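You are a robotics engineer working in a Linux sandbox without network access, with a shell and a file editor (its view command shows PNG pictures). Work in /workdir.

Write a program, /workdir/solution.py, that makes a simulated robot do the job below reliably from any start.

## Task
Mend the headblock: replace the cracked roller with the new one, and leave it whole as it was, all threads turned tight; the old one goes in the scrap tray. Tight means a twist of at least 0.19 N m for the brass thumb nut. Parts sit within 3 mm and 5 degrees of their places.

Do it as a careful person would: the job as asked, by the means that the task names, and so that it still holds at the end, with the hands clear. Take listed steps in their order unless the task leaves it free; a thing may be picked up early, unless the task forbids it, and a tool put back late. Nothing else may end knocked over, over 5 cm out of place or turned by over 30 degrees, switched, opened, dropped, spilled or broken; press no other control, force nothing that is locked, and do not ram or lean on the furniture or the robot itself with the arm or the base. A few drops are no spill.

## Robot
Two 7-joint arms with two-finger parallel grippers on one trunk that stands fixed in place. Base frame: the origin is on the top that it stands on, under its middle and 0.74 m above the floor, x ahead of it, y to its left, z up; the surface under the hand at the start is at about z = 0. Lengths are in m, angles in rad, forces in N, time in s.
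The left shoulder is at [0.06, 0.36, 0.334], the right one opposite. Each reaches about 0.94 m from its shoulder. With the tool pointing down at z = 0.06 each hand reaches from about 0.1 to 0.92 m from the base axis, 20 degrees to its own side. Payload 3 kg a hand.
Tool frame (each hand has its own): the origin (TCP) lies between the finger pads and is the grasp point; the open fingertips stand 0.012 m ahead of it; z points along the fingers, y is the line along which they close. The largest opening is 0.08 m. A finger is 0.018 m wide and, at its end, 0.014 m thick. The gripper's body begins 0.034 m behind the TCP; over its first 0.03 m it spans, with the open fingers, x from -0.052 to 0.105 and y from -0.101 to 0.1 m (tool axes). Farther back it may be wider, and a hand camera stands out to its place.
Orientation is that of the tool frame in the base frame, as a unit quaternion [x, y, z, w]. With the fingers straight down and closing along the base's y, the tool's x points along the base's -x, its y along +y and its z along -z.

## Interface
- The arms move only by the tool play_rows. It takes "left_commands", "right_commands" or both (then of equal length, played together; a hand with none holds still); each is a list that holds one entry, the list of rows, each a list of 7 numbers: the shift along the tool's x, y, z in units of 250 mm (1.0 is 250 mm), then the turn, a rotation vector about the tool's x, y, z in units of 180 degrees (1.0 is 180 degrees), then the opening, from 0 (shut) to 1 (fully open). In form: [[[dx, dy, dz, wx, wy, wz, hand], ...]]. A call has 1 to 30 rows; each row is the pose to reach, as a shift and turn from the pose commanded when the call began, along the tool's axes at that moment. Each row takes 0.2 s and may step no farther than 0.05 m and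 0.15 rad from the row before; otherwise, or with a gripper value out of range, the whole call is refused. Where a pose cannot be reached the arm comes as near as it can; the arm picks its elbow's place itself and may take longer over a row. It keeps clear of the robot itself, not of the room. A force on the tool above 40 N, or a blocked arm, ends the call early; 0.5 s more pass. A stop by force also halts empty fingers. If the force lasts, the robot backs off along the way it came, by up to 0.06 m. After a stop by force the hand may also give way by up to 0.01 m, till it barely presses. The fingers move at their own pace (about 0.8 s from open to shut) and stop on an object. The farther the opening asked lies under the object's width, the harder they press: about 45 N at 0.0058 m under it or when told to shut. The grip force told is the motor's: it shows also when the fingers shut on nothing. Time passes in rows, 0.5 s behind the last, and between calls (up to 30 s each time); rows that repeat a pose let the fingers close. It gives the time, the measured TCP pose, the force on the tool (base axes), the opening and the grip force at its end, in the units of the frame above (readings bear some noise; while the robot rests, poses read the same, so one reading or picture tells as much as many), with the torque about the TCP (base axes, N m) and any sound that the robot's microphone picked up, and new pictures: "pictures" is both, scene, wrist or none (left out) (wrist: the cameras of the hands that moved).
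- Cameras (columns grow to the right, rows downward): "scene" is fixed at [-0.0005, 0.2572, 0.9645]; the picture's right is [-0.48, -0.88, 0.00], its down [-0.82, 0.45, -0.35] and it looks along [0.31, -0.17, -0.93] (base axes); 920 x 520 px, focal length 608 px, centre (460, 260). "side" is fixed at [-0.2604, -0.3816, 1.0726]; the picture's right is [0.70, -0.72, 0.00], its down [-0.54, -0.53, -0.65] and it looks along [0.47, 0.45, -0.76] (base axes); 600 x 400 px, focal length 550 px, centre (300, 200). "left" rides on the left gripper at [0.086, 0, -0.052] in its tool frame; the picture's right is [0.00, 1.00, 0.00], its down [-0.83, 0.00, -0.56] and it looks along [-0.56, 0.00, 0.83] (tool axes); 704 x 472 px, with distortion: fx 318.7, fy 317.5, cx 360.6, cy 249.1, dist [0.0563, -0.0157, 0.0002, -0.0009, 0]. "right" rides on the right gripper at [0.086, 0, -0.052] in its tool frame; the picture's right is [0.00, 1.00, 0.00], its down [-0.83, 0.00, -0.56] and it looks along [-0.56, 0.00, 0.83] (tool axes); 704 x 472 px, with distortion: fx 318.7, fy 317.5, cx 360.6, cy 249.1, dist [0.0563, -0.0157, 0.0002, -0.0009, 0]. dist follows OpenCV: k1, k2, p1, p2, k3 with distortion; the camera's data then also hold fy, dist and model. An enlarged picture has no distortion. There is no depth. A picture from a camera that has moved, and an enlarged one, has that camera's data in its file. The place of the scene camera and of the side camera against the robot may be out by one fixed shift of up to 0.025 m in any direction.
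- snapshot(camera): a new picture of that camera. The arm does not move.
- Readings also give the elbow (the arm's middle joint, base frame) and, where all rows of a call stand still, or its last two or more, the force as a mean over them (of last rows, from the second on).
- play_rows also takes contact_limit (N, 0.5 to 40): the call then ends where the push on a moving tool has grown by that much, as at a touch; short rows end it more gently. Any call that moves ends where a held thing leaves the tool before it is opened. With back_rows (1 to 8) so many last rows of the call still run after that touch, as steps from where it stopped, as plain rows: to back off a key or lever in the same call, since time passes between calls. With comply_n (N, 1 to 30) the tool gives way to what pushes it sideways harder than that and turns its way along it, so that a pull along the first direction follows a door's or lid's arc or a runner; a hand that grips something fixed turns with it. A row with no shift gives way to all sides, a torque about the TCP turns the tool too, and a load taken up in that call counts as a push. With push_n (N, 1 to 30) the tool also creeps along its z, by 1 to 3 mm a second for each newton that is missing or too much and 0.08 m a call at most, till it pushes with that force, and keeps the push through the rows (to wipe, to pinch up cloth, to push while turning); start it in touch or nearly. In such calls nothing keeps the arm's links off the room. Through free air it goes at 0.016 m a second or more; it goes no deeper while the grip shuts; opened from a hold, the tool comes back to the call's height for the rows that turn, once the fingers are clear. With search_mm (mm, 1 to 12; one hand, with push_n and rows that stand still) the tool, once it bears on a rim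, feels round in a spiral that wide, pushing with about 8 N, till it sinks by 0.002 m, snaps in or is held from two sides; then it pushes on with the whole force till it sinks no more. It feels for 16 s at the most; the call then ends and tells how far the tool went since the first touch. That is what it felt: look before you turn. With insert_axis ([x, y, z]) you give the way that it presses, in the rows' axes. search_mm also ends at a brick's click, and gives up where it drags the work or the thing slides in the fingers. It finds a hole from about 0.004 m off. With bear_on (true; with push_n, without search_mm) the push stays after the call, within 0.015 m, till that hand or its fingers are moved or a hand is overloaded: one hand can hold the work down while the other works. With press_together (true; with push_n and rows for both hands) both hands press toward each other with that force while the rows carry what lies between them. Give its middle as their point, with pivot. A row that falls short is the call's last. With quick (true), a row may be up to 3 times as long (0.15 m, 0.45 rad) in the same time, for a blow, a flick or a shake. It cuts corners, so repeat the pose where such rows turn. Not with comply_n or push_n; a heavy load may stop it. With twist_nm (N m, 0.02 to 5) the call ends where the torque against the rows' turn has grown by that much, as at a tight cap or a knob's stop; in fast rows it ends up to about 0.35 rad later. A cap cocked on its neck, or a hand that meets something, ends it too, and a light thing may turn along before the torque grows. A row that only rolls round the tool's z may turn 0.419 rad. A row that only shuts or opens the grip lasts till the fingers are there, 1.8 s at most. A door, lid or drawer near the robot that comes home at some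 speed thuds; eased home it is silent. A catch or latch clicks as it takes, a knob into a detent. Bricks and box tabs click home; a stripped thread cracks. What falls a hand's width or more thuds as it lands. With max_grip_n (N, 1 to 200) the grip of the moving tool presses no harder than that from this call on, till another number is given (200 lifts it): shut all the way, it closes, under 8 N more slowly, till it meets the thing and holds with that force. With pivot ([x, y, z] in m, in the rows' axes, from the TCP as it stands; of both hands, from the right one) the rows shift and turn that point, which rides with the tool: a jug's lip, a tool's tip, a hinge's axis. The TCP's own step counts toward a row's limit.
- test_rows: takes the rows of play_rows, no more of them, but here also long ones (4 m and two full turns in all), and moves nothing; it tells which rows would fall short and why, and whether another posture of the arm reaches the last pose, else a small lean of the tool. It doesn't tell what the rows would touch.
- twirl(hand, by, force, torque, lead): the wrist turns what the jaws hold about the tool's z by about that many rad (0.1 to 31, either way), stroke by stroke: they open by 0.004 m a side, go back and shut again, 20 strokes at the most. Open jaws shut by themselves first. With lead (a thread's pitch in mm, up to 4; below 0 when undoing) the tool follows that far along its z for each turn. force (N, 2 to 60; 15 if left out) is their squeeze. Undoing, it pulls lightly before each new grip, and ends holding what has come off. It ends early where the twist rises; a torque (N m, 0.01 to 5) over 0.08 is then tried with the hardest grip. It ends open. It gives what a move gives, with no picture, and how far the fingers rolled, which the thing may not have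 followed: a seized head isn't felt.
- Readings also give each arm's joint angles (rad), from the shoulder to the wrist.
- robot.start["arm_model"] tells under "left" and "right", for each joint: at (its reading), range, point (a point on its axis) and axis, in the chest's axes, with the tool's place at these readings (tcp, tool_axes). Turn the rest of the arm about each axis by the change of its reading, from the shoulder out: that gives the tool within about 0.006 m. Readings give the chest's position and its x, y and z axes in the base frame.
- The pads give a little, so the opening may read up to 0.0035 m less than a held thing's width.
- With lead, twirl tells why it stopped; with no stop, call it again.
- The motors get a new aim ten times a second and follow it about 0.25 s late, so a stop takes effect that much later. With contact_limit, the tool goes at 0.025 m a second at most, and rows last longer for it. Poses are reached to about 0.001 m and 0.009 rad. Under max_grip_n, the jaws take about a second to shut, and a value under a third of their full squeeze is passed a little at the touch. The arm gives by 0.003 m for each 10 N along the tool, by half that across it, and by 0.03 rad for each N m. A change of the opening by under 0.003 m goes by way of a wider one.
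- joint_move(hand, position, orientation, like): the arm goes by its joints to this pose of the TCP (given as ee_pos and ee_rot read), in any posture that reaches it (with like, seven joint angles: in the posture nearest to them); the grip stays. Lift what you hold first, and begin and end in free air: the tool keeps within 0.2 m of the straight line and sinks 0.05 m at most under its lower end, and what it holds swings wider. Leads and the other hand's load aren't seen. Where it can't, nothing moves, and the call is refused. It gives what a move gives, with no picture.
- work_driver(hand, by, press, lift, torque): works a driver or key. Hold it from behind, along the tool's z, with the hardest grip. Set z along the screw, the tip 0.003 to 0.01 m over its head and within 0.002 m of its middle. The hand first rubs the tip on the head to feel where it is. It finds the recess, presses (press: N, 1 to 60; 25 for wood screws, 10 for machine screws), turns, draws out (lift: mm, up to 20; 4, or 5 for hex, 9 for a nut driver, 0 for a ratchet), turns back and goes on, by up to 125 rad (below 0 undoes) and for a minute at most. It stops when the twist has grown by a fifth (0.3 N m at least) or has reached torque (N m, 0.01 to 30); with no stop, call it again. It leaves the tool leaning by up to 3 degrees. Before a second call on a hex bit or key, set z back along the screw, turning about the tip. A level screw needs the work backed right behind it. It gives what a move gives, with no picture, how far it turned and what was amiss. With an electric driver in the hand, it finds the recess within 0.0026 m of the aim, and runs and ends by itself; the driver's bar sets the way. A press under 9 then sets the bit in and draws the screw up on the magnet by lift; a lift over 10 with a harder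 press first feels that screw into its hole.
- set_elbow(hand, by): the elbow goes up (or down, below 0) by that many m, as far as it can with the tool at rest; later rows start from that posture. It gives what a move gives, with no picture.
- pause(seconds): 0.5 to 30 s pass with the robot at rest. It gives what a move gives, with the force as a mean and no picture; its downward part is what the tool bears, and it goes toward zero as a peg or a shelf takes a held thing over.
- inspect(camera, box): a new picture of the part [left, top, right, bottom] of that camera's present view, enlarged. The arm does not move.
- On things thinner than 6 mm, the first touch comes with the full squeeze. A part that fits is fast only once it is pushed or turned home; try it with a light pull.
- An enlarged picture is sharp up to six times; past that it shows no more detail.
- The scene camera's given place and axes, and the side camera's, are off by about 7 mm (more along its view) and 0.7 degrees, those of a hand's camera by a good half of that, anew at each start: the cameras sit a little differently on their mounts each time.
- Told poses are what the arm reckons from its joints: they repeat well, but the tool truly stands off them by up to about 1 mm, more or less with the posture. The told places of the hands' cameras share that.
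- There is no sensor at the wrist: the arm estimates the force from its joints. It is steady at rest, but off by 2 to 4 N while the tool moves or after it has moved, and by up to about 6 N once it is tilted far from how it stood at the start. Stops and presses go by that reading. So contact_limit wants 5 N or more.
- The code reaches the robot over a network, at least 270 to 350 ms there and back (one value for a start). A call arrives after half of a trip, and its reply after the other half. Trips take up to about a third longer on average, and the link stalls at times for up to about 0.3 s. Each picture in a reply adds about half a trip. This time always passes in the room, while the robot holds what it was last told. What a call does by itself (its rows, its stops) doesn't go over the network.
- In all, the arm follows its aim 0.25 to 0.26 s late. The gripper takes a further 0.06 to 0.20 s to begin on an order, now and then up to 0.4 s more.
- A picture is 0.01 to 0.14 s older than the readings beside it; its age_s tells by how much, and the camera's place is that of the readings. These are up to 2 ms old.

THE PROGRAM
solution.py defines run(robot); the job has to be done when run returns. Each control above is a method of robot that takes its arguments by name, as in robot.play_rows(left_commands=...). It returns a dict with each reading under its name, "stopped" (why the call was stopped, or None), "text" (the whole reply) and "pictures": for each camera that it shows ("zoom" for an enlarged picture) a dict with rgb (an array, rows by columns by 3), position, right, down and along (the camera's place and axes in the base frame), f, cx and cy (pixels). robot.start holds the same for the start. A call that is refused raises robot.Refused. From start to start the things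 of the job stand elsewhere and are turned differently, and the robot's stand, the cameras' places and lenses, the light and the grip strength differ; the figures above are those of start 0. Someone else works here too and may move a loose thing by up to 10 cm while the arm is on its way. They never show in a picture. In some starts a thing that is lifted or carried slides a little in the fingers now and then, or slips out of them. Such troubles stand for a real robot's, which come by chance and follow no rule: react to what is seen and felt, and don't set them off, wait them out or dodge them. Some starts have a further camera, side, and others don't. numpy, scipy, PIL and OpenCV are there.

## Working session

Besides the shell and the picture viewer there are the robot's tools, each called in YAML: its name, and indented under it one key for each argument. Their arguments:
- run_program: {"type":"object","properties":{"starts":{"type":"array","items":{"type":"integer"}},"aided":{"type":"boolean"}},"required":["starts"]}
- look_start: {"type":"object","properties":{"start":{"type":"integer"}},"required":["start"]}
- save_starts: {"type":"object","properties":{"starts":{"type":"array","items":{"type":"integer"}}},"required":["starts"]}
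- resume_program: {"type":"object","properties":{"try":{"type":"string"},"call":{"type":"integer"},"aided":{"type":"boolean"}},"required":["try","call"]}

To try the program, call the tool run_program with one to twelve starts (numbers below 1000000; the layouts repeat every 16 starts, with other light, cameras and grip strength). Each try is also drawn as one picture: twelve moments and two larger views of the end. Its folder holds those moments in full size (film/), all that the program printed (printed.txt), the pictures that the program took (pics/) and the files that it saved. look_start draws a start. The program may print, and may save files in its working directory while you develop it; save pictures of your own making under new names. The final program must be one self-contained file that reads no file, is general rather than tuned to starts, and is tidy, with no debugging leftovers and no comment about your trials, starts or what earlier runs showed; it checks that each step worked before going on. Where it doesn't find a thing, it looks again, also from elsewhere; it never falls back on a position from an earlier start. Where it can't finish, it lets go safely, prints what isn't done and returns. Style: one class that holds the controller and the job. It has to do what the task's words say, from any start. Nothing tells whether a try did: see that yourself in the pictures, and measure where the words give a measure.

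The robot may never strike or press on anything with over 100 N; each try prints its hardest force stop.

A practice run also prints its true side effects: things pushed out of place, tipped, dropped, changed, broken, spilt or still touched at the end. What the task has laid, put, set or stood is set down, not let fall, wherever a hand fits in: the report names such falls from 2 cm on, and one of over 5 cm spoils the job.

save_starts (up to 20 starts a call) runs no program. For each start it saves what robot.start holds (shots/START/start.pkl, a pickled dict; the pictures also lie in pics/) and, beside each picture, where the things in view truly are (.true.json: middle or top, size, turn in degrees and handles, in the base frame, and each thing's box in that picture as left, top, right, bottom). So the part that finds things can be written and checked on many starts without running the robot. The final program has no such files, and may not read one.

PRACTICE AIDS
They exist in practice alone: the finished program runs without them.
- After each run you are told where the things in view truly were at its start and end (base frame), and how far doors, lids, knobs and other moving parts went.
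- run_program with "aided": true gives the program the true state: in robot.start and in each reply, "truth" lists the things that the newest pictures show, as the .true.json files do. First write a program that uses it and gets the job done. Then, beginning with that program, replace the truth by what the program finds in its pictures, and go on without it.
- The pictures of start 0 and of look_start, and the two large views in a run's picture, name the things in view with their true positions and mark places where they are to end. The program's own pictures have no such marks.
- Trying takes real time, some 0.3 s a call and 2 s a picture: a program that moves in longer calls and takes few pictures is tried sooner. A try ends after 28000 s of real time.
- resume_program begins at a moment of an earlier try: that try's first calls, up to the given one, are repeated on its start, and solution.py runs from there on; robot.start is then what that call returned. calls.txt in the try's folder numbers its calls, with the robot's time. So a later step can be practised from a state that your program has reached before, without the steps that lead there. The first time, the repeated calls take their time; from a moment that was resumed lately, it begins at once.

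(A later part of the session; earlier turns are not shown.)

```bash
cd /workdir && sed -n 1,420p dev/d_job.py
```

```text
    # ------------------------------------------------------------ what stands where

    def seat_of(self, part):
        bearing = bearing_of(self.block)
        if part is self.cover:
            bearing = self.cover_bearing + wrapped(bearing - self.cover_bearing, np.pi)
        return placed(carried(self.block, part.seat + part.proud * UP), spun(bearing))

    def pose_of(self, part):
        return self.seat_of(part) if part.seated else part.pose

    def floor_at(self, point):
        trays = ((SCRAP_TRAY, self.scrap_tray), (SPARES_TRAY, self.spares_tray))
        return TRAY_FLOOR * any(pose and over(point, shape, pose) for shape, pose in trays)

    def stands_well(self, part):
        """Whether a loose part stands upright on the table or in a tray."""
        bottom = part.pose.at[2] - part.shape.half[2]
        return tilt_of(part.pose) < 0.12 and abs(bottom - self.floor_at(part.pose.at)) < 0.0035

    def things(self):
        """The shapes and poses of the things that are known to stand on the table."""
        things = [(BLOCK, self.block), (LEAFLET, self.leaflet), (SCRAP_TRAY, self.scrap_tray), (SPARES_TRAY, self.spares_tray)]
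        things += [(part.shape, self.pose_of(part)) for part in self.parts if self.block and part is not self.held]
        return [(shape, pose) for shape, pose in things if pose]

    def known_tops(self, *without):
        skipped = [self.pose_of(part).at for part in without if self.pose_of(part)]
        return np.vstack([self.bumps] + [carried(pose, shape.tops) for shape, pose in self.things()
                                         if not any(np.array_equal(pose.at, at) for at in skipped)])

    def tops(self, *without):
        """Points on the tops of all that the hand has to miss: the known things, and what was not seen to be empty."""
        levels = np.cumprod(~self.empty, axis=2).sum(2)
        others = (ROOM[:, :, 0] + 0.015 * levels[..., None] * UP)[levels > 0]
        for shape, pose in self.things():
            others = others[~over(others, shape, pose, 0.02)]
        return np.vstack([others, self.known_tops(*without)])

    # ------------------------------------------------------------ looking

    def look(self):
        """A view from the working hand. It also brings up to date how a held part sits in the fingers."""
        view = view_of(self.call('snapshot', camera=self.hand)['pictures'][self.hand], self.mounts[self.hand])
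        self.shot = getattr(self, 'shot', 0) + 1; self.note('look', self.shot, self.measured().at)  # dev
        self.record()  # dev
        tool = self.measured()
        for side in (-1, 1):
            hide(view, carried(tool, finger_corners(self.reading('gripper_width'), side)))
        self.check_hold()
        if self.held:
            found = in_fingers(view, self.held.shape, tool, self.grip)
            self.note('grip', self.held.name, 'q %.2f' % found.quality, np.kron(np.eye(2), tool.axes.T) @ gap_between(joined(tool, self.grip), found) * [1e3, 1e3, 1e3, 57, 57, 57], 'w', self.reading('gripper_width'), self.true(self.held, found))  # dev
            if found.quality > 0.45 and self.hand in self.calibrated:
                self.grip = within(tool, found)
            hide(view, carried(joined(tool, self.grip), corners_of(self.held.shape)))
        self.empty |= seen_empty(view)
        return view

    def look_down_on(self, point, height, yaw=None, ahead=0.0):
        """A view of the point from about that height, with the camera looking toward yaw if one is given."""
        yaws = np.radians(np.arange(0, 360, 30)) if yaw is None else yaw + np.radians([0, -15, 15, -30, 30])
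        wanted = yaw_of(self.aim.axes) if yaw is None else yaw
        choices = [(turn, lift, back) for turn in yaws for lift in (0, 0.04, 0.09) for back in (0, 0.04, 0.08)]
        poses = [[placed(at_height(point, height + lift) + (ahead - back) * heading(turn), pointing_down(turn))]
                 for turn, lift, back in choices]
        costs = [0.005 * abs(wrapped(turn - wanted)) + 0.1 * (lift + back) for turn, lift, back in choices]
        tops = self.tops()
        self.go(self.plans(poses, costs, tops, FULL_OPENING), tops)
        return self.look()

    def look_around(self, point):
        """Views of the point from two or more sides."""
        views, first = [], yaw_of(self.aim.axes)
        self.openings[self.hand] = FULL_OPENING
        for turn in np.radians([0, 80, -80, 180]):
            if len(views) < 3:
                with suppress(NoWay):
                    views.append(self.look_down_on(point, 0.16, first + turn))
        return views

    def believable(self, found, shape, least):
        """The good sightings, leaving out what is only printed on the leaflet."""
        self.note('sight', [name for name, value in globals().items() if value is shape], *['| %s c%.2f q%.2f t%.0f' % (pose.at, pose.colour, pose.quality, np.degrees(tilt_of(pose))) for pose in found])  # dev
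        return [pose for pose in found if pose.merit > least
                and (shape is LEAFLET or not self.leaflet or not over(pose.at, LEAFLET, self.leaflet))]

    def sight(self, views, shape, middle, reach, yaws, least):
        return self.believable(sightings(views, shape, middle, reach, yaws), shape, least)

    def survey(self, stations=STATIONS):
        """Looks over the whole table from high up."""
        self.openings[self.hand] = FULL_OPENING
        self.shift(at_height(self.aim.at, max(self.aim.at[2], 0.2 if self.leaflet else 0.38)))
        tops, self.views = self.tops(), []
        self.empty[:] = False
        for point, yaw, lean in stations:
            pose = placed(np.multiply(point, (1, self.arm.side, 1)), pointing_down(*np.radians([self.arm.side * yaw, lean])))
            plans = self.plans([[pose]], [0], tops, FULL_OPENING)
            if plans and self.travel(plans[0], tops):
                self.views.append(self.look())
        if not self.views:
            raise Trouble('the camera gets no view of the table')
        self.map_table()

    def map_table(self):
        half_turn = np.radians(np.arange(0, 180, 8))
        for name, shape, yaws, colour in (('leaflet', LEAFLET, np.radians(np.arange(-160, -19, 4)), 0.7),
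                                          ('scrap_tray', SCRAP_TRAY, half_turn, 0.65), ('spares_tray', SPARES_TRAY, half_turn, 0.65)):
            found = [pose for pose in self.sight(self.views, shape, TABLE, TABLE_REACH, yaws, 0.15) if pose.colour > colour]
            if found:
                slid = [joined(found[0], placed((along, 0, 0), np.eye(3))) for along in np.linspace(-0.03, 0.03, 7)]
                poses = [refined(self.views, shape, pose, 0.008, turn=0.03) for pose in slid if shape is LEAFLET]
                setattr(self, name, max(found[:1] + poses, key=lambda pose: pose.quality))

    def block_shape(self):
        if not self.cover.seated:
            return BLOCK
        return closed_block([nut.seat + nut.proud * UP if nut.seated else None for nut in self.nuts])

    def find_block(self, views, reach=0.14):
        """Looks for the headblock around its last place, and either way round if it is open; tells whether it showed."""
        shape, ways = self.block_shape(), [0.0] if self.cover.seated else [0.0, np.pi]
        views = self.apart_from_others(None, views)
        found = max((refined(views, shape, placed(self.block.at, spun(way) @ self.block.axes), 0.003, turn=0.02) for way in ways),
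                    key=lambda pose: pose.support)
        if found.quality < 0.8:
            yaws = np.add.outer(ways, bearing_of(self.block) + np.radians(np.arange(-48, 49, 4))).ravel()
            for pose in self.sight(views, shape, self.block.at, reach, yaws, 0.12):
                if pose.colour > 0.55 and pose.support > 1.1 * found.support:
                    found = pose
        self.note('block', 'q %.2f s %.0f' % (found.quality, found.support), found.at, (found.at - self.block.at) * 1e3, 'turn %.2f' % np.degrees(wrapped(bearing_of(found) - bearing_of(self.block))), self.true(SimpleNamespace(name='headblock'), found))  # dev
        if found.quality < 0.35:
            return False
        if found.axes[:, 0] @ self.block.axes[:, 0] < 0:
            self.nuts.reverse()
            self.nuts[0].seat, self.nuts[1].seat = self.nuts[1].seat, self.nuts[0].seat
        self.block = placed(at_height(found.at, 0), found.axes)
        return True

    def apart_from_others(self, part, views):
        """The views without the other round parts, which could be taken for the part (None: for the headblock)."""
        others = [other for other in self.parts if other.shape.rounds and other is not part and other is not self.held]
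        others = [other for other in others if (part and (other.shape is NUT or not self.cover.seated) if other.seated
                                                else other.pose and not other.lost)]
        return [without(view, [carried(self.pose_of(other), corners_of(other.shape)) for other in others]) for view in views]

    def place_at(self, part, pose):
        """Notes where a part lies; of its two like ends, each stays the one that it was."""
        turn = wrapped(bearing_of(pose) - bearing_of(part.pose)) if part.pose else 0.0
        part.pose = placed(pose.at, pose.axes @ spun(np.pi * (abs(turn) > np.pi / 2)))

    def find_upright(self, part, views, middle, reach):
        """Looks for a part that stands on the table or in a tray; tells whether it showed."""
        shape = part.shape
        views, middle = self.apart_from_others(part, views), at_height(middle, shape.half[2] + TRAY_FLOOR / 2)
        found = self.believable(sightings(views, shape, middle, reach, shape.yaws, TRAY_FLOOR / 2), shape, 0.3)
        if not found:
            return False
        best = min((pose for pose in found if pose.merit > 0.7 * found[0].merit), key=lambda pose: apart(pose.at, middle))
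        best = placed(at_height(best.at, self.floor_at(best.at) + shape.half[2]), best.axes)
        self.place_at(part, refined(views, shape, best, 0.003, turn=0.02 * (shape is COVER)))
        return True

    def find_fallen(self, part, views, middle, reach):
        """Looks for a part that may lie anyhow; tells whether it showed."""
        views, last = self.apart_from_others(part, views), part.pose.at if part.pose else middle
        found = self.believable(tumbled(views, part.shape, middle, reach, self.known_tops(part)), part.shape, 0.4)
        if found:
            best = max(found, key=lambda pose: pose.merit - 0.4 * apart(pose.at, last))
            self.place_at(part, right_side_up(views, part.shape, best))
        return bool(found)

    def measure(self, part, views, span):
        """The part's pose, fitted afresh near its last one."""
        level = part.seated or self.stands_well(part)
        rise = 0.006 if part.seated and part.shape is NUT else 0.001 if level else 0.002
        return refined(views, part.shape, self.pose_of(part), span, rise, 0.015 * (part is self.cover), 0 if level else 0.03)

    def find(self, part, views):
        """Looks for a part around its last place; tells whether it showed."""
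        if part.seated:
            return self.find_block(views)
        if self.stands_well(part) and self.find_upright(part, views, part.pose.at, 0.14):
            return True
        return self.measure(part, views, 0.003).quality > 0.45

    def search(self, part):
        """Looks for a part all over the table, from more places if need be."""
        for stations in (STATIONS, MORE_STATIONS):
            self.survey(stations)
            block_shows = self.find_block(self.views, 0.25)
            if block_shows if part.seated else self.find_upright(part, self.views, TABLE, TABLE_REACH):
                return
            if not part.seated and self.find_fallen(part, self.views, TABLE, TABLE_REACH):
                return
        raise Trouble(f'the {part.name} is not to be seen')

    def calibrate_camera(self):
        """Finds how the camera sits on the hand by looking at the headblock from all sides."""
        shape, views, guesses = self.block_shape(), [], []
        self.mounts[self.hand][:] = 0
        front = wrapped(bearing_of(self.block) + np.pi / 2, np.pi)
        for turn, height, ahead in CALIBRATION_STATIONS:
            with suppress(NoWay):
                view = self.look_down_on(self.block.at, height, front + self.arm.side * np.radians(turn), ahead)
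                view, = self.apart_from_others(None, [view])
                yaws = bearing_of(self.block) + np.radians(np.arange(-32, 33, 4))
                found = [pose for rise in (0, -0.012, 0.012)
                         for pose in sightings([view], shape, self.block.at + rise * UP, 0.13, yaws, 0.006)]
                for pose in sorted(self.believable(found, shape, 0.3), key=lambda pose: -pose.support)[:1]:
                    self.block = placed(at_height(pose.at, 0), pose.axes)
                    views.append(view)
                    guesses.append(pose)
        if len(views) < 4:
            raise NoWay('the camera gets too few views of the headblock')
        block = calibrate(views, shape, guesses)
        qualities = [fit([view], shape, block, np.zeros(6), rounds=1).quality for view in views]
        self.note('MOUNT', np.degrees(self.mounts[self.hand][:3]), self.mounts[self.hand][3:] * 1e3, np.array(qualities), np.array([guess.quality for guess in guesses]), block.at)  # dev
        if any(quality < 0.75 * guess.quality for quality, guess in zip(qualities, guesses)):
            self.mounts[self.hand][:] = 0
            raise Trouble('the views of the headblock disagree')
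        self.block = block
        self.calibrated.add(self.hand)

    def prepare(self):
        """Parks the left arm and finds the headblock and the things around it."""
        self.hand = 'left'
        self.park()
        self.hand = 'right'
        for stations in (STATIONS, MORE_STATIONS):
            self.survey(stations)
            found = self.sight(self.views, self.block_shape(), TABLE, TABLE_REACH, np.radians(np.arange(0, 180, 6)), 0.1)
            self.block = next((pose for pose in found if pose.colour > 0.6), self.block)
            if self.block and self.leaflet:
                break
        if not self.block:
            raise Trouble('the headblock is not to be seen')
        self.calibrate_camera()
        self.cover_bearing = bearing_of(self.block)
        self.map_table()
        if not self.find_upright(self.new_roller, self.views, TABLE, TABLE_REACH):
            self.search(self.new_roller)

    # ------------------------------------------------------------ taking and putting down

    def lower(self, goal, beyond=0.0, step=0.005):
        """Goes down to the goal, or a little beyond, till it touches; tells how far above the goal it ended."""
        near = placed(at_height(goal.at, min(goal.at[2] + 0.004, self.aim.at[2] - 0.0005)), goal.axes)
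        self.play(glide(self.aim, near, step) + glide(near, raised(goal, -beyond), 0.0015), touching=True, contact_limit=6)
        gap = self.measured().at[2] - goal.at[2]
        self.note('lower', 'gap %.1f' % (gap * 1e3), 'off', ((self.measured().at - goal.at)[:2] * 1e3).round(1), self.reading('wrist_force'))  # dev
        return gap

    def grasp_pose(self, part, pose, yaw, lean=0.0):
        """Where the tool holds the part well, with the fingertips short of what the part lies on."""
        above = part.shape.half[2] if abs(pose.axes[2, 2]) > 0.88 else 0.004
        least = FINGERTIP + 0.002 + 0.005 * abs(lean) - min(depth_of(part.shape, pose.axes), pose.at[2] + 0.0005)
        return placed(pose.at + max(above + 0.0005, least) * UP, pointing_down(yaw, lean))

    def yaws_for(self, part, pose, on_seat):
        """The yaws of the hand at which its fingers fit around the part; the top of a tipped one is to face the camera."""
        if part is self.cover:
            return bearing_of(pose) + np.array([0, np.pi])
        if part.shape is not NUT and on_seat:
            return bearing_of(self.block) + np.radians([55, 62, 70, 235, 242, 250])
        tilt, away = tilt_of(pose), np.arctan2(-pose.axes[1, 2], -pose.axes[0, 2])
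        if 0.2 < tilt < np.pi - 0.2:
            either_way = not 0.4 < tilt < np.pi - 0.4 or part.shape is not NUT and tilt > 1.3
            return away + np.radians([0, -8, 8] + [180, 172, 188] * int(either_way))
        return bearing_of(self.block) + np.radians(np.arange(0, 360, 22.5))

    def approach(self, poses, part, height, strokes=0):
        """Travels to that height over one of the poses. With strokes (1: undoing, -1: doing up) the hand
        is given the widest swing that there is room for. Returns the pose and that swing."""
        tops = self.tops(*([] if part is self.held else [part]))
        opening = 2 * part.shape.half[1] + 0.012 if self.held or self.openings[self.hand] else 0.0
        if strokes:
            tops = tops[~over(tops, BLOCK, self.block)]
        if part.seated or part is self.held:
            tops = tops[apart(tops, self.seat_of(part).at) > 0.008]
        ranked = []
        for eighths in (6, 5, 4, 3, 2, 1) if strokes else (0,):
            turns = strokes * np.arange(1, 2 * eighths + 1) * np.pi / 8
            sequences = [[raised(pose, height), raised(pose, 0.03), pose] + [placed(pose.at, spun(turn) @ pose.axes) for turn in turns]
                         for pose in poses]
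            costs = [0.001 * abs(wrapped(yaw_of(pose.axes) - yaw_of(self.aim.axes))) + 0.08 * abs(lean_of(pose.axes))
                     + 0.002 * (6 - eighths) for pose in poses]
            plans = self.plans(sequences, costs, tops, opening)
            for plan in plans:
                plan.swing = eighths * np.pi / 4
            ranked = sorted(ranked + plans[:2 if strokes else 6], key=lambda plan: -plan.score)
            if eighths < 2 or len(ranked) > 3 and min(ranked[0].margin, ranked[0].room) > 0.012:
                with suppress(NoWay):
                    plan = self.go(ranked, self.tops())
                    return plan.poses[2], plan.swing
                ranked = []
        raise NoWay(f'the arm finds no way to the {part.name}')

    def draw_out(self, part):
        """Presses the shut fingers on a part that they can't get around, and draws it to where there is more room."""
        def room(way):
            return sum(things.query((outline + share * way)[:, :2])[0].min() for share in (0.3, 0.6, 1))

        pose, tops, depth = part.pose, self.tops(part), depth_of(part.shape, part.pose.axes)
        things, outline = cKDTree(tops[tops[:, 2] > pose.at[2] - depth + 0.004, :2]), carried(pose, part.shape.tops)
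        way = max((0.03 * heading(angle) for angle in np.radians(np.arange(0, 360, 15))), key=room)
        self.bumps, self.openings[self.hand] = self.bumps[:0], 0.0
        press, _ = self.approach([placed(pose.at + (depth + FINGERTIP) * UP, pointing_down(yaw, lean)) for lean in LEANS
                                  for yaw in bearing_of(pose) + np.radians(np.arange(0, 360, 30))], part, 0.03)
        self.lower(press, 2 * depth, 0.003)
        self.play([self.aim] * 6 + glide(self.aim, placed(self.aim.at + way, self.aim.axes), 0.003), touching=True, push_n=8)
        self.aims[self.hand] = self.measured()
        self.shift(self.aim.at + 0.04 * UP, step=0.01)
        part.pose = placed(pose.at + way, pose.axes)

    def close_in(self, part, strokes):
        """Brings the open hand just over the part, wherever it is now.
        Returns the part's pose, the pose to grasp it in and the hand's swing there."""
        opening = 2 * part.shape.half[1] + (0.011 if part is self.old_roller and part.seated else 0.016)
        for _ in range(5):
            planned, self.openings[self.hand] = self.pose_of(part), opening
            grasps = [self.grasp_pose(part, planned, yaw, lean) for lean in (LEANS[:1] if part.seated else LEANS)
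                      for yaw in self.yaws_for(part, planned, part.seated)]
            grasp, swing = self.approach(grasps, part, 0.12, strokes)
            views = [self.look()]
            if not self.find(part, views):
                self.search(part)
                continue
            pose, lean = self.pose_of(part), lean_of(grasp.axes)
            turn = wrapped(bearing_of(pose) - bearing_of(planned)) * (part.seated or part is self.cover)
            if apart(pose.at, planned.at) > 0.012 or abs(turn) > 0.15:
                continue
            if not part.seated and hand_margin(grasp, opening - 0.004, self.known_tops(part)) < -0.001:
                self.draw_out(part)
                continue
            yaw = yaw_of(grasp.axes) + turn
            hover = raised(self.grasp_pose(part, pose, yaw, lean), 0.04)
            self.shift(hover.at, hover.axes)
            views.append(self.look())
            found = self.measure(part, views, 0.002)
            self.note('fetch', part.name, 'q %.2f' % found.quality, found.at, (found.at - pose.at) * 1e3, self.true(part, found))  # dev
            if not part.seated and self.stands_well(part) and is_upturned(right_side_up(views, part.shape, found)):
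                break
            if fit(views[1:], part.shape, found, np.zeros(6), rounds=1).quality > 0.35 and found.quality > 0.45:
                yaw += wrapped(bearing_of(found) - yaw, np.pi) * (part is self.cover)
                return found, self.grasp_pose(part, found, yaw, lean), swing
        part.pose, part.seated, part.lost = self.pose_of(part), False, True
        raise Trouble(f'the {part.name} does not lie as it seemed to')

    def fetch(self, part, strokes=0):
        """Finds the part and shuts the fingers on it. Returns the swing that the hand has there."""
        found, grasp, swing = self.close_in(part, strokes)
        self.shift(grasp.at + 0.033 * UP, grasp.axes)
        if self.lower(grasp) > 0.0018 and self.lower(grasp) > 0.0018:
            tips = [(0, side * (self.reading('gripper_width') / 2 + 0.007), FINGERTIP) for side in (-1, 1)]
            self.bumps = np.vstack([self.bumps, carried(self.measured(), tips)])
            raise Trouble(f'the fingers meet something beside the {part.name}')
        self.shut_jaws(HARD_GRIP if strokes > 0 else FIRM_GRIP)
        if not self.holds(part):
            raise Trouble(f'the fingers missed the {part.name}')
        yaw = yaw_of(grasp.axes)
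        tipped = np.arctan2(found.axes[:, 2] @ heading(yaw), found.axes[2, 2])
        other_end = part is self.cover and abs(wrapped(bearing_of(found) - yaw)) > np.pi / 2
        part.pose = placed(found.at, spun(yaw) @ turned([0, tipped, 0]) @ spun(np.pi * other_end))
        self.held, self.grip = part, within(placed(self.measured().at, grasp.axes), part.pose)
        self.bumps = self.bumps[:0]
        self.grip.at[1] = 0.0
        return swing

    def lift(self):
        """Takes the held part up, slowly and feeling, as it may be on a pin."""
        part, start = self.held, self.aim.at
        was_seated, part.seated = part.seated, False
        if not any(self.shift(start + 0.028 * UP, step=0.005, touching=True, contact_limit=9) for _ in range(2)):
            self.lower(placed(start, self.aim.axes))
            self.release()
            part.seated = was_seated
            raise Trouble(f'the {part.name} sticks')

    def tool_for(self, pose):
        """The pose of the tool that brings the held part to the given one."""
        axes = pose.axes @ self.grip.axes.T
        return placed(pose.at - axes @ self.grip.at, axes)

    def resting(self, point, yaw, lean):
        """The pose of the tool at which the held part touches down on the point, as upright as the hand can lean it."""
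        shape, top = self.held.shape, self.grip.axes[:, 2]
        righting = wrapped(np.arctan2(top[0], -top[2]) - 0.35, np.pi) + 0.35
        axes = pointing_down(yaw, np.clip(righting + lean, -0.3, 0.75)) @ self.grip.axes
        tool = self.tool_for(placed(point + depth_of(shape, axes) * UP, axes))
        tips = carried(tool, [(x, 0, FINGERTIP) for x in (-0.009, 0.009)])
        return raised(tool, max(point[2] + 0.0005 - tips[:, 2].min(), 0))

    def release(self, by=0.012):
        part, self.held = self.held, None
        pose = joined(self.measured(), self.grip)
        part.pose, part.lost = placed(pose.at, spun(bearing_of(pose))), tilt_of(pose) > 0.5
        self.open_jaws(2 * part.shape.half[1] + by)

    def free_places(self, shape):
        """Bare places near the headblock with room for the hand: (point, yaw, cost). The best one is kept for the cover."""
        feet = [disc(0.1, 0.1, *arm.points[0, :2]) for arm in self.arms.values()] + [disc(0.07, 0.1)]
        tops = np.vstack([self.tops()] + feet)
        if self.cover.seated and shape is not COVER:
            for point, yaw, _ in sorted(self.free_places(COVER), key=lambda place: place[2])[:1]:
                tops = np.vstack([tops, carried(placed(point, spun(yaw)), slab(0.094, 0.045, 0.01))])
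        things, tall_things = cKDTree(tops[:, :2]), cKDTree(tops[tops[:, 2] > 0.035, :2])
        points = ROOM[10:54:2, 16:96:2, 0].reshape(-1, 3)
        shoulders = [apart(points, self.arms[hand].points[0]) for hand in (self.hand, OTHER[self.hand])]
        awkward = 0.03 * apart(points, self.block.at) + (0.2, 0.06) @ np.maximum(ROOM_TO_GRASP - np.array(shoulders), 0)
        spine = [(share * (shape.half[0] - shape.half[1]), 0, 0) for share in np.linspace(-1, 1, 7)]
        spine += [(0, side * 0.02, 0) for side in (-1, 1)]
        body = [(0, -0.06, 0), (0, 0, 0), (0, 0.06, 0), (-0.06, 0, 0)]
        places = []
        for yaw in np.radians(np.arange(0, 360, 30)):
            room, hand_room = (tree.query((points[:, None] + offsets @ spun(yaw).T)[..., :2])[0].min(1) - radius
                               for tree, offsets, radius in ((things, spine, shape.half[1]), (tall_things, body, 0.055)))
            costs = awkward + 0.5 * np.maximum(0.03 - room, 0) + 0.5 * np.maximum(0.02 - hand_room, 0)
            costs[room < 0.008] = np.inf
```

```bash
cd /workdir && sed -n 420,830p dev/d_job.py
```

```text
            costs[room < 0.008] = np.inf
            for _ in range(8):
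                best = costs.argmin()
                if np.isfinite(costs[best]):
                    places.append((points[best], yaw, costs[best]))
                costs[apart(points, points[best]) < 0.05] = np.inf
        return places

    def put_down(self, places, costs, shade):
        """Sets the held part down at the best of the places (point, yaw, lean), if the ground there shows that shade.
        Tells whether it did; a place that is not free is noted as taken."""
        shape, tops = self.held.shape, self.tops()
        rests = [self.resting(*place) for place in places]
        costs = [cost + 0.001 * abs(wrapped(place[1] - yaw_of(self.aim.axes))) for place, cost in zip(places, costs)]
        plans = self.plans([[raised(rest, 0.04), raised(rest, 0.004)] for rest in rests], costs, tops, 2 * shape.half[1] + 0.012)
        place = places[self.go(plans, tops).index]
        spot = placed(place[0], spun(place[1]))
        ground = carried(spot, slab(shape.half[0] + 0.004, shape.half[1] + 0.004, 0))
        for _ in range(3 if shows(self.look(), ground, shade) else 0):
            rest = self.resting(*place)
            self.shift(rest.at + 0.016 * UP, rest.axes)
            if self.lower(rest, 0.004, 0.003) < 0.003:
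                self.release()
                self.shift(self.aim.at + 0.05 * UP)
                return True
            self.look()
        self.shift(at_height(self.aim.at, self.resting(*place).at[2] + 0.04))
        self.empty[over(ROOM[:, :, 0], shape, spot, 0.01), :2] = False
        return False

    def set_aside(self):
        part = self.held
        for _ in range(4):
            places = self.free_places(part.shape)
            if places and self.put_down([(point, yaw, 0.0) for point, yaw, _ in places], [cost for _, _, cost in places], 'table'):
                return
        raise Trouble(f'there is no room for the {part.name}')

    def turn_over(self):
        """Passes the held part to the other hand, which takes it from the opposite side."""
        part, holder, posture = self.held, self.hand, np.array([0.9, -0.25, -0.5, 2.42, 1.7, 1.2, -0.7])
        self.shift(at_height(self.aim.at, 0.45))
        self.look()
        sideways = pointing_down(-self.arm.side * np.pi / 2, np.pi / 2) @ spun(-self.arm.side * np.pi / 4)
        if self.swing(placed([0.47, 0.0, 0.47], sideways), posture):
            pose, (beside, turn) = joined(self.measured(), self.grip), (0.03, 0.0) if part is self.cover else (0.0, np.pi / 2)
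            take = min((joined(pose, placed((beside, 0, part.shape.half[2]), pointing_down(turn + way))) for way in (0, np.pi)),
                       key=lambda tool: tool.axes[0, 0])
            self.hand, self.held = OTHER[holder], None
            with suppress(Trouble):
                self.open_jaws(2 * part.shape.half[1] + 0.018)
                if self.swing(backed(take, 0.12), posture) and self.shift(backed(take, 0.03).at, take.axes) \
                        and self.shift(take.at, take.axes, 0.005, touching=True, contact_limit=8):
                    self.shut_jaws(FIRM_GRIP)
                    if self.holds(part):
                        holder, self.grip = self.hand, within(self.measured(), pose)
            self.note('handover', holder, self.reading('gripper_width'), self.reading('wrist_force'))  # dev
            self.hand = OTHER[holder]
            with suppress(Trouble):
                self.open_jaws(2 * part.shape.half[1] + 0.018)
                self.shift(backed(self.aim, 0.12).at, step=0.02)
                self.change_hands()
            self.hand, self.held = holder, part
        self.look()

    def recover(self, part):
        """Finds a part that was lost. Unless it has come to rest in its place, it is stood upright on the table."""
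        for _ in range(6):
            self.take_calibrated_hand()
            views = self.look_around(part.pose.at)
            if not self.find_fallen(part, views, part.pose.at, 0.15):
                self.search(part)
                continue
            off = part.pose.at - carried(self.block, part.seat)
            self.note('fallen', part.name, part.pose.at, 'tilt %.0f' % np.degrees(tilt_of(part.pose)), self.true(part, part.pose))  # dev
            if np.hypot(*off[:2]) < 0.004 and off[2] < 0.0028 + THREAD * (part.shape is NUT) and tilt_of(part.pose) < 0.1:
                part.seated, part.proud = True, np.clip(off[2], 0, THREAD) * (part.shape is NUT)
            if part.seated or self.stands_well(part) or part is self.old_roller and self.in_scrap_tray():
                part.lost = False
                return
            self.choose_hand((part.pose.at, ROOM_TO_GRASP))
            self.fetch(part)
            self.lift()
            if is_upturned(part.pose):
                self.turn_over()
            self.set_aside()
            part.lost = True
        raise Trouble(f'the {part.name} does not stand upright')

    # ------------------------------------------------------------ threads

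    def roll(self, turn, rise, **limits):
        """Turns the hand slowly about its own axis, anticlockwise from above; tells whether it got all the way."""
        count = int(np.ceil(abs(turn) / (0.16 if self.squeeze == LIGHT_GRIP else 0.11)))
        poses = [joined(self.aim, placed([0, 0, -share * rise], spun(-share * turn))) for share in np.arange(1, count + 1) / count]
        whole = self.play(poses, touching=True, **limits)
        if 'force' in (self.state['stopped'] or ''):
            raise Trouble('the arm met something')
        return whole

    def regrip(self, turn, axis):
        """Lets go of the nut, turns the hand by that much about the stud's axis and takes the nut again."""
        nut, count = self.held, int(np.ceil(abs(turn) / 0.3))
        start = self.grasp_pose(nut, placed(at_height(axis, NUT_SEAT + nut.proud), np.eye(3)), yaw_of(self.aim.axes))
        poses = [placed(start.at, spun(share * turn) @ start.axes) for share in np.arange(count + 1) / count]
        self.play([self.aim] + poses + [poses[-1]] * 2, [0.037] * (count + 3) + [0.0], touching=True)
        self.note('regrip', self.reading('gripper_width'), self.measured().at, self.reading('wrist_force'), self.reading('wrist_torque')[2])  # dev
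        if not self.holds(nut):
            raise Trouble('the fingers lost the nut')

    def proud_of(self, nut):
        """How far the nut in the fingers stands above its seat: as reckoned, unless it is plainly seen otherwise."""
        seen = joined(self.measured(), self.grip).at[2] - NUT_SEAT
        self.note('proud', seen * 1e3, nut.proud * 1e3)  # dev
        return nut.proud if abs(seen - nut.proud) < 0.0025 else seen

    def comes_away(self, nut):
        """Raises the nut a little, if it looks undone, and tells whether the cover stays behind."""
        start, cover = self.aim, self.measure(self.cover, [self.look()], 0.002)
        if self.proud_of(nut) < THREAD:
            return False
        self.shut_jaws(FIRM_GRIP)
        risen = self.shift(start.at + 0.005 * UP, step=0.003, touching=True, contact_limit=9)
        stayed = fit([self.look()], COVER, cover, [0.0005] * 3 + [0] * 3)
        self.note('away', risen, 'q %.2f -> %.2f' % (cover.quality, stayed.quality), (stayed.at - cover.at) * 1e3, self.reading('wrist_force'))  # dev
        if risen and stayed.quality > 0.6 * cover.quality and stayed.at[2] < cover.at[2] + 0.0015:
            return True
        self.shift(start.at, step=0.003, touching=True)
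        return False

    def unscrew(self, nut):
        """Undoes the nut, stroke by stroke, and ends holding it just over its thread. While a nut
        runs free it is held lightly, so that the arm isn't tied stiffly to the headblock."""
        swing = self.fetch(nut, strokes=1)
        axis, undone = self.aim.at, self.proud_of(nut)
        for _ in range(int(3 * THREAD / PITCH * 2 * np.pi / swing)):
            tight = undone < 0.0002
            turn = min(swing, np.pi / 2) if tight else swing
            rise = PITCH * turn / (2 * np.pi)
            self.shut_jaws(HARD_GRIP if tight else LIGHT_GRIP)
            if not self.roll(turn, np.clip(THREAD - undone, 0, rise)):
                raise Trouble('the nut does not turn')
            undone += rise
            nut.proud = np.clip(undone, 0, THREAD)
            if undone > THREAD + 0.0009:
                if self.comes_away(nut):
                    return
                undone = nut.proud = np.clip(self.proud_of(nut), 0, THREAD - 0.0005)
            self.regrip(-turn, axis)
        raise Trouble('the nut does not come off')

    def screw_tight(self, nut):
        """Turns the nut down until it is tight: the twist stays high, or the nut's corners force the jaws apart."""
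        swing = self.fetch(nut, strokes=-1)
        axis, height, left = self.aim.at, self.proud_of(nut), swing
        if height > THREAD + 0.003:
            nut.seated, nut.proud = False, THREAD
            raise Trouble('the nut is not on its thread')
        idle, twists, narrowest = [self.reading('wrist_torque')[2]], None, self.reading('gripper_width')
        while height > -0.003:
            nut.proud = np.clip(height, 0, THREAD)
            if left < 0.04:
                self.regrip(swing, axis)
                idle.append(self.reading('wrist_torque')[2])
                left = swing
            before, feeling = yaw_of(self.aim.axes), twists is not None
            self.shut_jaws(FIRM_GRIP if feeling or height < 0.001 else LIGHT_GRIP)
            turn = min(left, 0.06) if feeling else left
            drop = min(nut.proud, PITCH * turn / (2 * np.pi))
            whole = self.roll(-turn, -drop, **({} if feeling else {'twist_nm': 0.26}))
            if not whole:
                turn = np.clip((before - yaw_of(self.aim.axes) + 0.1) % (2 * np.pi) - 0.1, 0, turn)
            left, height = left - turn, height - PITCH * turn / (2 * np.pi)
            twist, width = self.reading('wrist_torque')[2] - np.median(idle), self.reading('gripper_width')
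            self.note('turn', whole, 'h %.2f' % (height * 1e3), 'twist %.2f' % twist, 'base %.2f' % np.median(idle), feeling, width, self.reading('wrist_force'), [(t['centre'][2], t['yaw']) for t in self.state.get('truth', []) if 'nut' in t['name']])  # dev
            narrowest = min(narrowest, width)
            if feeling or not whole or twist > 0.26:
                twists = (twists or []) + [twist]
                if len(twists) > 2 and np.mean(twists[-3:]) > (0.2 if width > narrowest + 0.0007 else 0.33):
                    nut.proud = 0.0
                    return
                if len(twists) > 5 and np.mean(twists[-6:]) < 0.08:
                    twists = None
        self.release()
        nut.seated, nut.lost = False, True
        raise Trouble('the nut does not get tight')

    # ------------------------------------------------------------ putting parts on their pins

    def look_beside_cover(self):
        """A view of the open headblock past the cover in the hand."""
        tool = self.tool_for(self.seat_of(self.cover))
        poses = [[placed(at_height(tool.at, height) + aside * tool.axes[:, 1], tool.axes)]
                 for aside in (-0.1, 0.1) for height in (0.12, 0.15)]
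        tops = self.tops()
        self.go(self.plans(poses, [0, 0.003] * 2, tops, 0.05), tops)
        return self.look()

    def hover_over_seat(self, part):
        """Brings the held part over its seat. Returns the pose that it is to have there, measured afresh."""
        for _ in range(4):
            views = [self.look_beside_cover()] if part is self.cover else []
            if views and not self.find_block(views):
                break
            planned, seat = self.block, self.seat_of(part)
            yaws = [bearing_of(seat)] if part is self.cover else self.yaws_for(part, seat, True)
            tool, _ = self.approach([self.tool_for(placed(seat.at, spun(yaw))) for yaw in yaws], part, 0.05)
            yaw = bearing_of(joined(tool, self.grip))
            views.append(self.look())
            if not self.find_block(views, 0.003 if part is self.cover else 0.14):
                break
            turn = wrapped(bearing_of(self.block) - bearing_of(planned))
            if apart(self.block.at, planned.at) > 0.008 or abs(turn) > 0.1:
                continue
            seat = self.seat_of(part)
            if part.shape is not NUT:
                return seat if part is self.cover else placed(seat.at, spun(yaw + turn))
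            stud = refined(views, STUD, placed(at_height(seat.at, 0), np.eye(3)), 0.0015)
            self.note('stud', 'q %.2f' % stud.quality, stud.at, (stud.at - seat.at)[:2] * 1e3)  # dev
            return placed(at_height(stud.at if stud.quality > 0.4 else seat.at, seat.at[2]), spun(yaw))
        raise Trouble(f'the seat of the {part.name} does not show')

    def mount_part(self, part):
        """Lowers the held part over its pin or pins, feeling round for them if it catches, and lets go of it there."""
        def gap():
            return joined(self.measured(), self.grip).at[2] - seat.at[2]

        pin = {NUT_SEAT: 0.0065, COVER_SEAT: 0.016, ROLLER_SEAT: 0.026}[part.seat[2]]
        for _ in range(3):
            seat = self.hover_over_seat(part)
            goal = self.tool_for(seat)
            self.shift(goal.at + (pin + 0.01) * UP, goal.axes)
            if self.lower(goal, 0.004, 0.003) > 0.002:
                self.look()
                if 0.002 < gap() < pin + 0.004:
                    self.play([self.aim] * 2, touching=True, push_n=6, search_mm=4)
                    self.aims[self.hand] = self.measured()
                    self.look()
                    self.note('felt', 'gap %.1f' % (gap() * 1e3), (self.measured().at - goal.at) * 1e3)  # dev
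            if abs(gap()) < 0.0032:
                self.record()  # dev
                self.release(0.008)
                part.seated = True
                return
            self.shift(at_height(self.aim.at, goal.at[2] + pin + 0.015), step=0.008, touching=True)
        raise Trouble(f'the {part.name} does not go on')

    def check_seated(self, part):
        """Backs away from the part and makes sure by eye that it sits on its seat."""
        views = []
        for rise in (0.04, 0.08):
            self.shift(self.aim.at + rise * UP)
            views.append(self.look())
        seat = self.seat_of(part)
        found = refined(views, part.shape, seat, 0.002, 0.003, 0.01 * (part is self.cover), 0.02)
        self.note('seated', part.name, 'q %.2f' % found.quality, (found.at - seat.at) * 1e3, 'tilt %.1f' % np.degrees(tilt_of(found)), self.true(part, found))  # dev
        if found.quality < 0.4 or abs(found.at[2] - seat.at[2]) > 0.0028:
            part.pose, part.seated, part.lost = seat, False, True
            raise Trouble(f'the {part.name} does not sit right')

    # ------------------------------------------------------------ the steps of the job

    def seat_place(self, part):
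        return self.seat_of(part).at, ROOM_TO_TURN if part.shape is NUT else ROOM_TO_GRASP

    def choose_hand(self, *places):
        """Goes on with the arm that lies better for the places."""
        if self.ease(OTHER[self.hand], places) > self.ease(self.hand, places):
            self.change_hands()
        if self.hand not in self.calibrated:
            self.calibrate_camera()

    def take_calibrated_hand(self):
        if self.hand not in self.calibrated:
            self.change_hands()

    def take_off(self, part):
        if part.seated:
            self.choose_hand(self.seat_place(part))
            self.unscrew(part) if part.shape is NUT else self.fetch(part)
            self.lift()
            self.set_aside()

    def find_open_block(self):
        if not self.find_block([self.look_down_on(self.block.at, 0.18)]):
            self.search(self.old_roller)

    def find_scrap_tray(self):
        """Finds the scrap tray; returns a view of it from above."""
        for stations in (None,) if self.held else (None, STATIONS, MORE_STATIONS):
            if stations:
                self.survey(stations)
            if self.scrap_tray:
                view = self.look_down_on(self.scrap_tray.at, 0.18)
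                found = self.sight([view], SCRAP_TRAY, self.scrap_tray.at, 0.14, np.radians(np.arange(0, 180, 8)), 0.2)
                if found and found[0].colour > 0.5:
                    unmoved = refined([view], SCRAP_TRAY, self.scrap_tray, 0.003, turn=0.02)
                    self.scrap_tray = max(found[0], unmoved, key=lambda pose: pose.support)
                    return view
        raise Trouble('the scrap tray is not to be seen')

    def in_scrap_tray(self):
        pose = self.old_roller.pose
        return self.scrap_tray and over(pose.at, SCRAP_TRAY, self.scrap_tray, -0.008) and pose.at[2] < 0.026

    def is_scrapped(self):
        """Looks into the scrap tray; tells whether the cracked roller lies in it."""
        roller, views = self.old_roller, [self.find_scrap_tray()]
        if roller.seated:
            return False
        found = self.find_upright(roller, views, self.scrap_tray.at, 0.06) or self.find_fallen(roller, views, self.scrap_tray.at, 0.06)
        return found and self.in_scrap_tray()

    def scrap_old_roller(self):
        if self.is_scrapped():
            return
        self.choose_hand((self.pose_of(self.old_roller).at, ROOM_TO_GRASP), (self.scrap_tray.at, ROOM_TO_LEAN))
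        self.fetch(self.old_roller)
        self.lift()
        spots = np.array([(x, y, TRAY_FLOOR) for x, y in ((0, 0), (-0.02, 0), (0.02, 0), (0, -0.015), (0, 0.015))])
        for _ in range(3):
            places = [(spot, yaw, lean) for spot in carried(self.scrap_tray, spots)
                      for yaw in np.radians(np.arange(0, 360, 30)) for lean in (0, 0.2, 0.4)]
            costs = [0.1 * apart(spot, self.scrap_tray.at) + 0.02 * lean for spot, _, lean in places]
            if self.put_down(places, costs, 'red'):
                break
            self.find_scrap_tray()
        if self.held or not self.is_scrapped():
            raise Trouble('the cracked roller is not in the scrap tray')

    def put_on(self, part):
        """Puts a part on its seat. One that only a leaning hand can reach is first moved to a freer place."""
        if part.seated:
            return
        for last_chance in (False, False, True):
            self.choose_hand((part.pose.at, ROOM_TO_GRASP), self.seat_place(part))
            self.fetch(part)
            self.lift()
            if last_chance or abs(lean_of(self.aim.axes)) < 0.1:
                break
            self.set_aside()
        self.mount_part(part)
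        if part.shape is not NUT:
            self.check_seated(part)

    def do_up(self, nut):
        self.put_on(nut)
        self.choose_hand(self.seat_place(nut))
        self.screw_tight(nut)
        self.release()
        self.check_seated(nut)

    def let_go(self):
        """Sets down what the hand carries and gets the hand clear."""
        with suppress(Trouble):
            if self.held and not self.held.seated:
                self.shift(self.aim.at + 0.03 * UP, step=0.005, contact_limit=9)
                self.set_aside()
        with suppress(Trouble):
            if part := self.held:
                if not part.seated:
                    self.lower(placed(at_height(self.aim.at, FINGERTIP), self.aim.axes))
                self.release()
                part.lost = not part.seated
        for _ in range(3):
            if self.reading('finger_force') > 5 and self.reading('gripper_width') > 0.003:
                with suppress(Trouble):
                    self.open_jaws(self.reading('gripper_width') + 0.01)
        with suppress(Trouble):
            self.shift(at_height(self.aim.at, max(self.aim.at[2], 0.16)))

    def attempt(self, name, step, *arguments):
        """Does a step. After a trouble it looks over the table again and starts afresh. Tells whether it got done."""
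        for troubles in range(8):
            try:
                self.note('STEP', name)  # dev
                if troubles and step != self.prepare:
                    self.take_calibrated_hand()
                    self.survey()
                    self.find_block(self.views, 0.25)
                for part in self.parts:
                    if part.lost:
                        self.recover(part)
                step(*arguments)
                self.shunned = None
                return True
            except Trouble as trouble:
                print(f'{name}: {trouble}.')
                self.note('TROUBLE', trouble)  # dev
                self.shunned = self.hand if isinstance(trouble, NoWay) else None
                self.let_go()
        return False

    def mend(self):
        steps = [('find the headblock', self.prepare),
                 ('take off the first nut', self.take_off, self.nuts[0]),
                 ('take off the second nut', self.take_off, self.nuts[1]),
                 ('take off the cover', self.take_off, self.cover),
                 ('look into the headblock', self.find_open_block),
                 ('put the cracked roller in the scrap tray', self.scrap_old_roller),
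                 ('put the new roller on', self.put_on, self.new_roller),
                 ('put the cover on', self.put_on, self.cover),
                 ('do up the first nut', self.do_up, self.nuts[0]),
                 ('do up the second nut', self.do_up, self.nuts[1]),
                 ('see that the cracked roller is still in the tray', self.scrap_old_roller)]
        while steps and self.attempt(*steps[0]):
            steps.pop(0)
        self.let_go()
        print('Not done: ' + '; '.join(step[0] for step in steps) if steps else 'The headblock is mended.')
```

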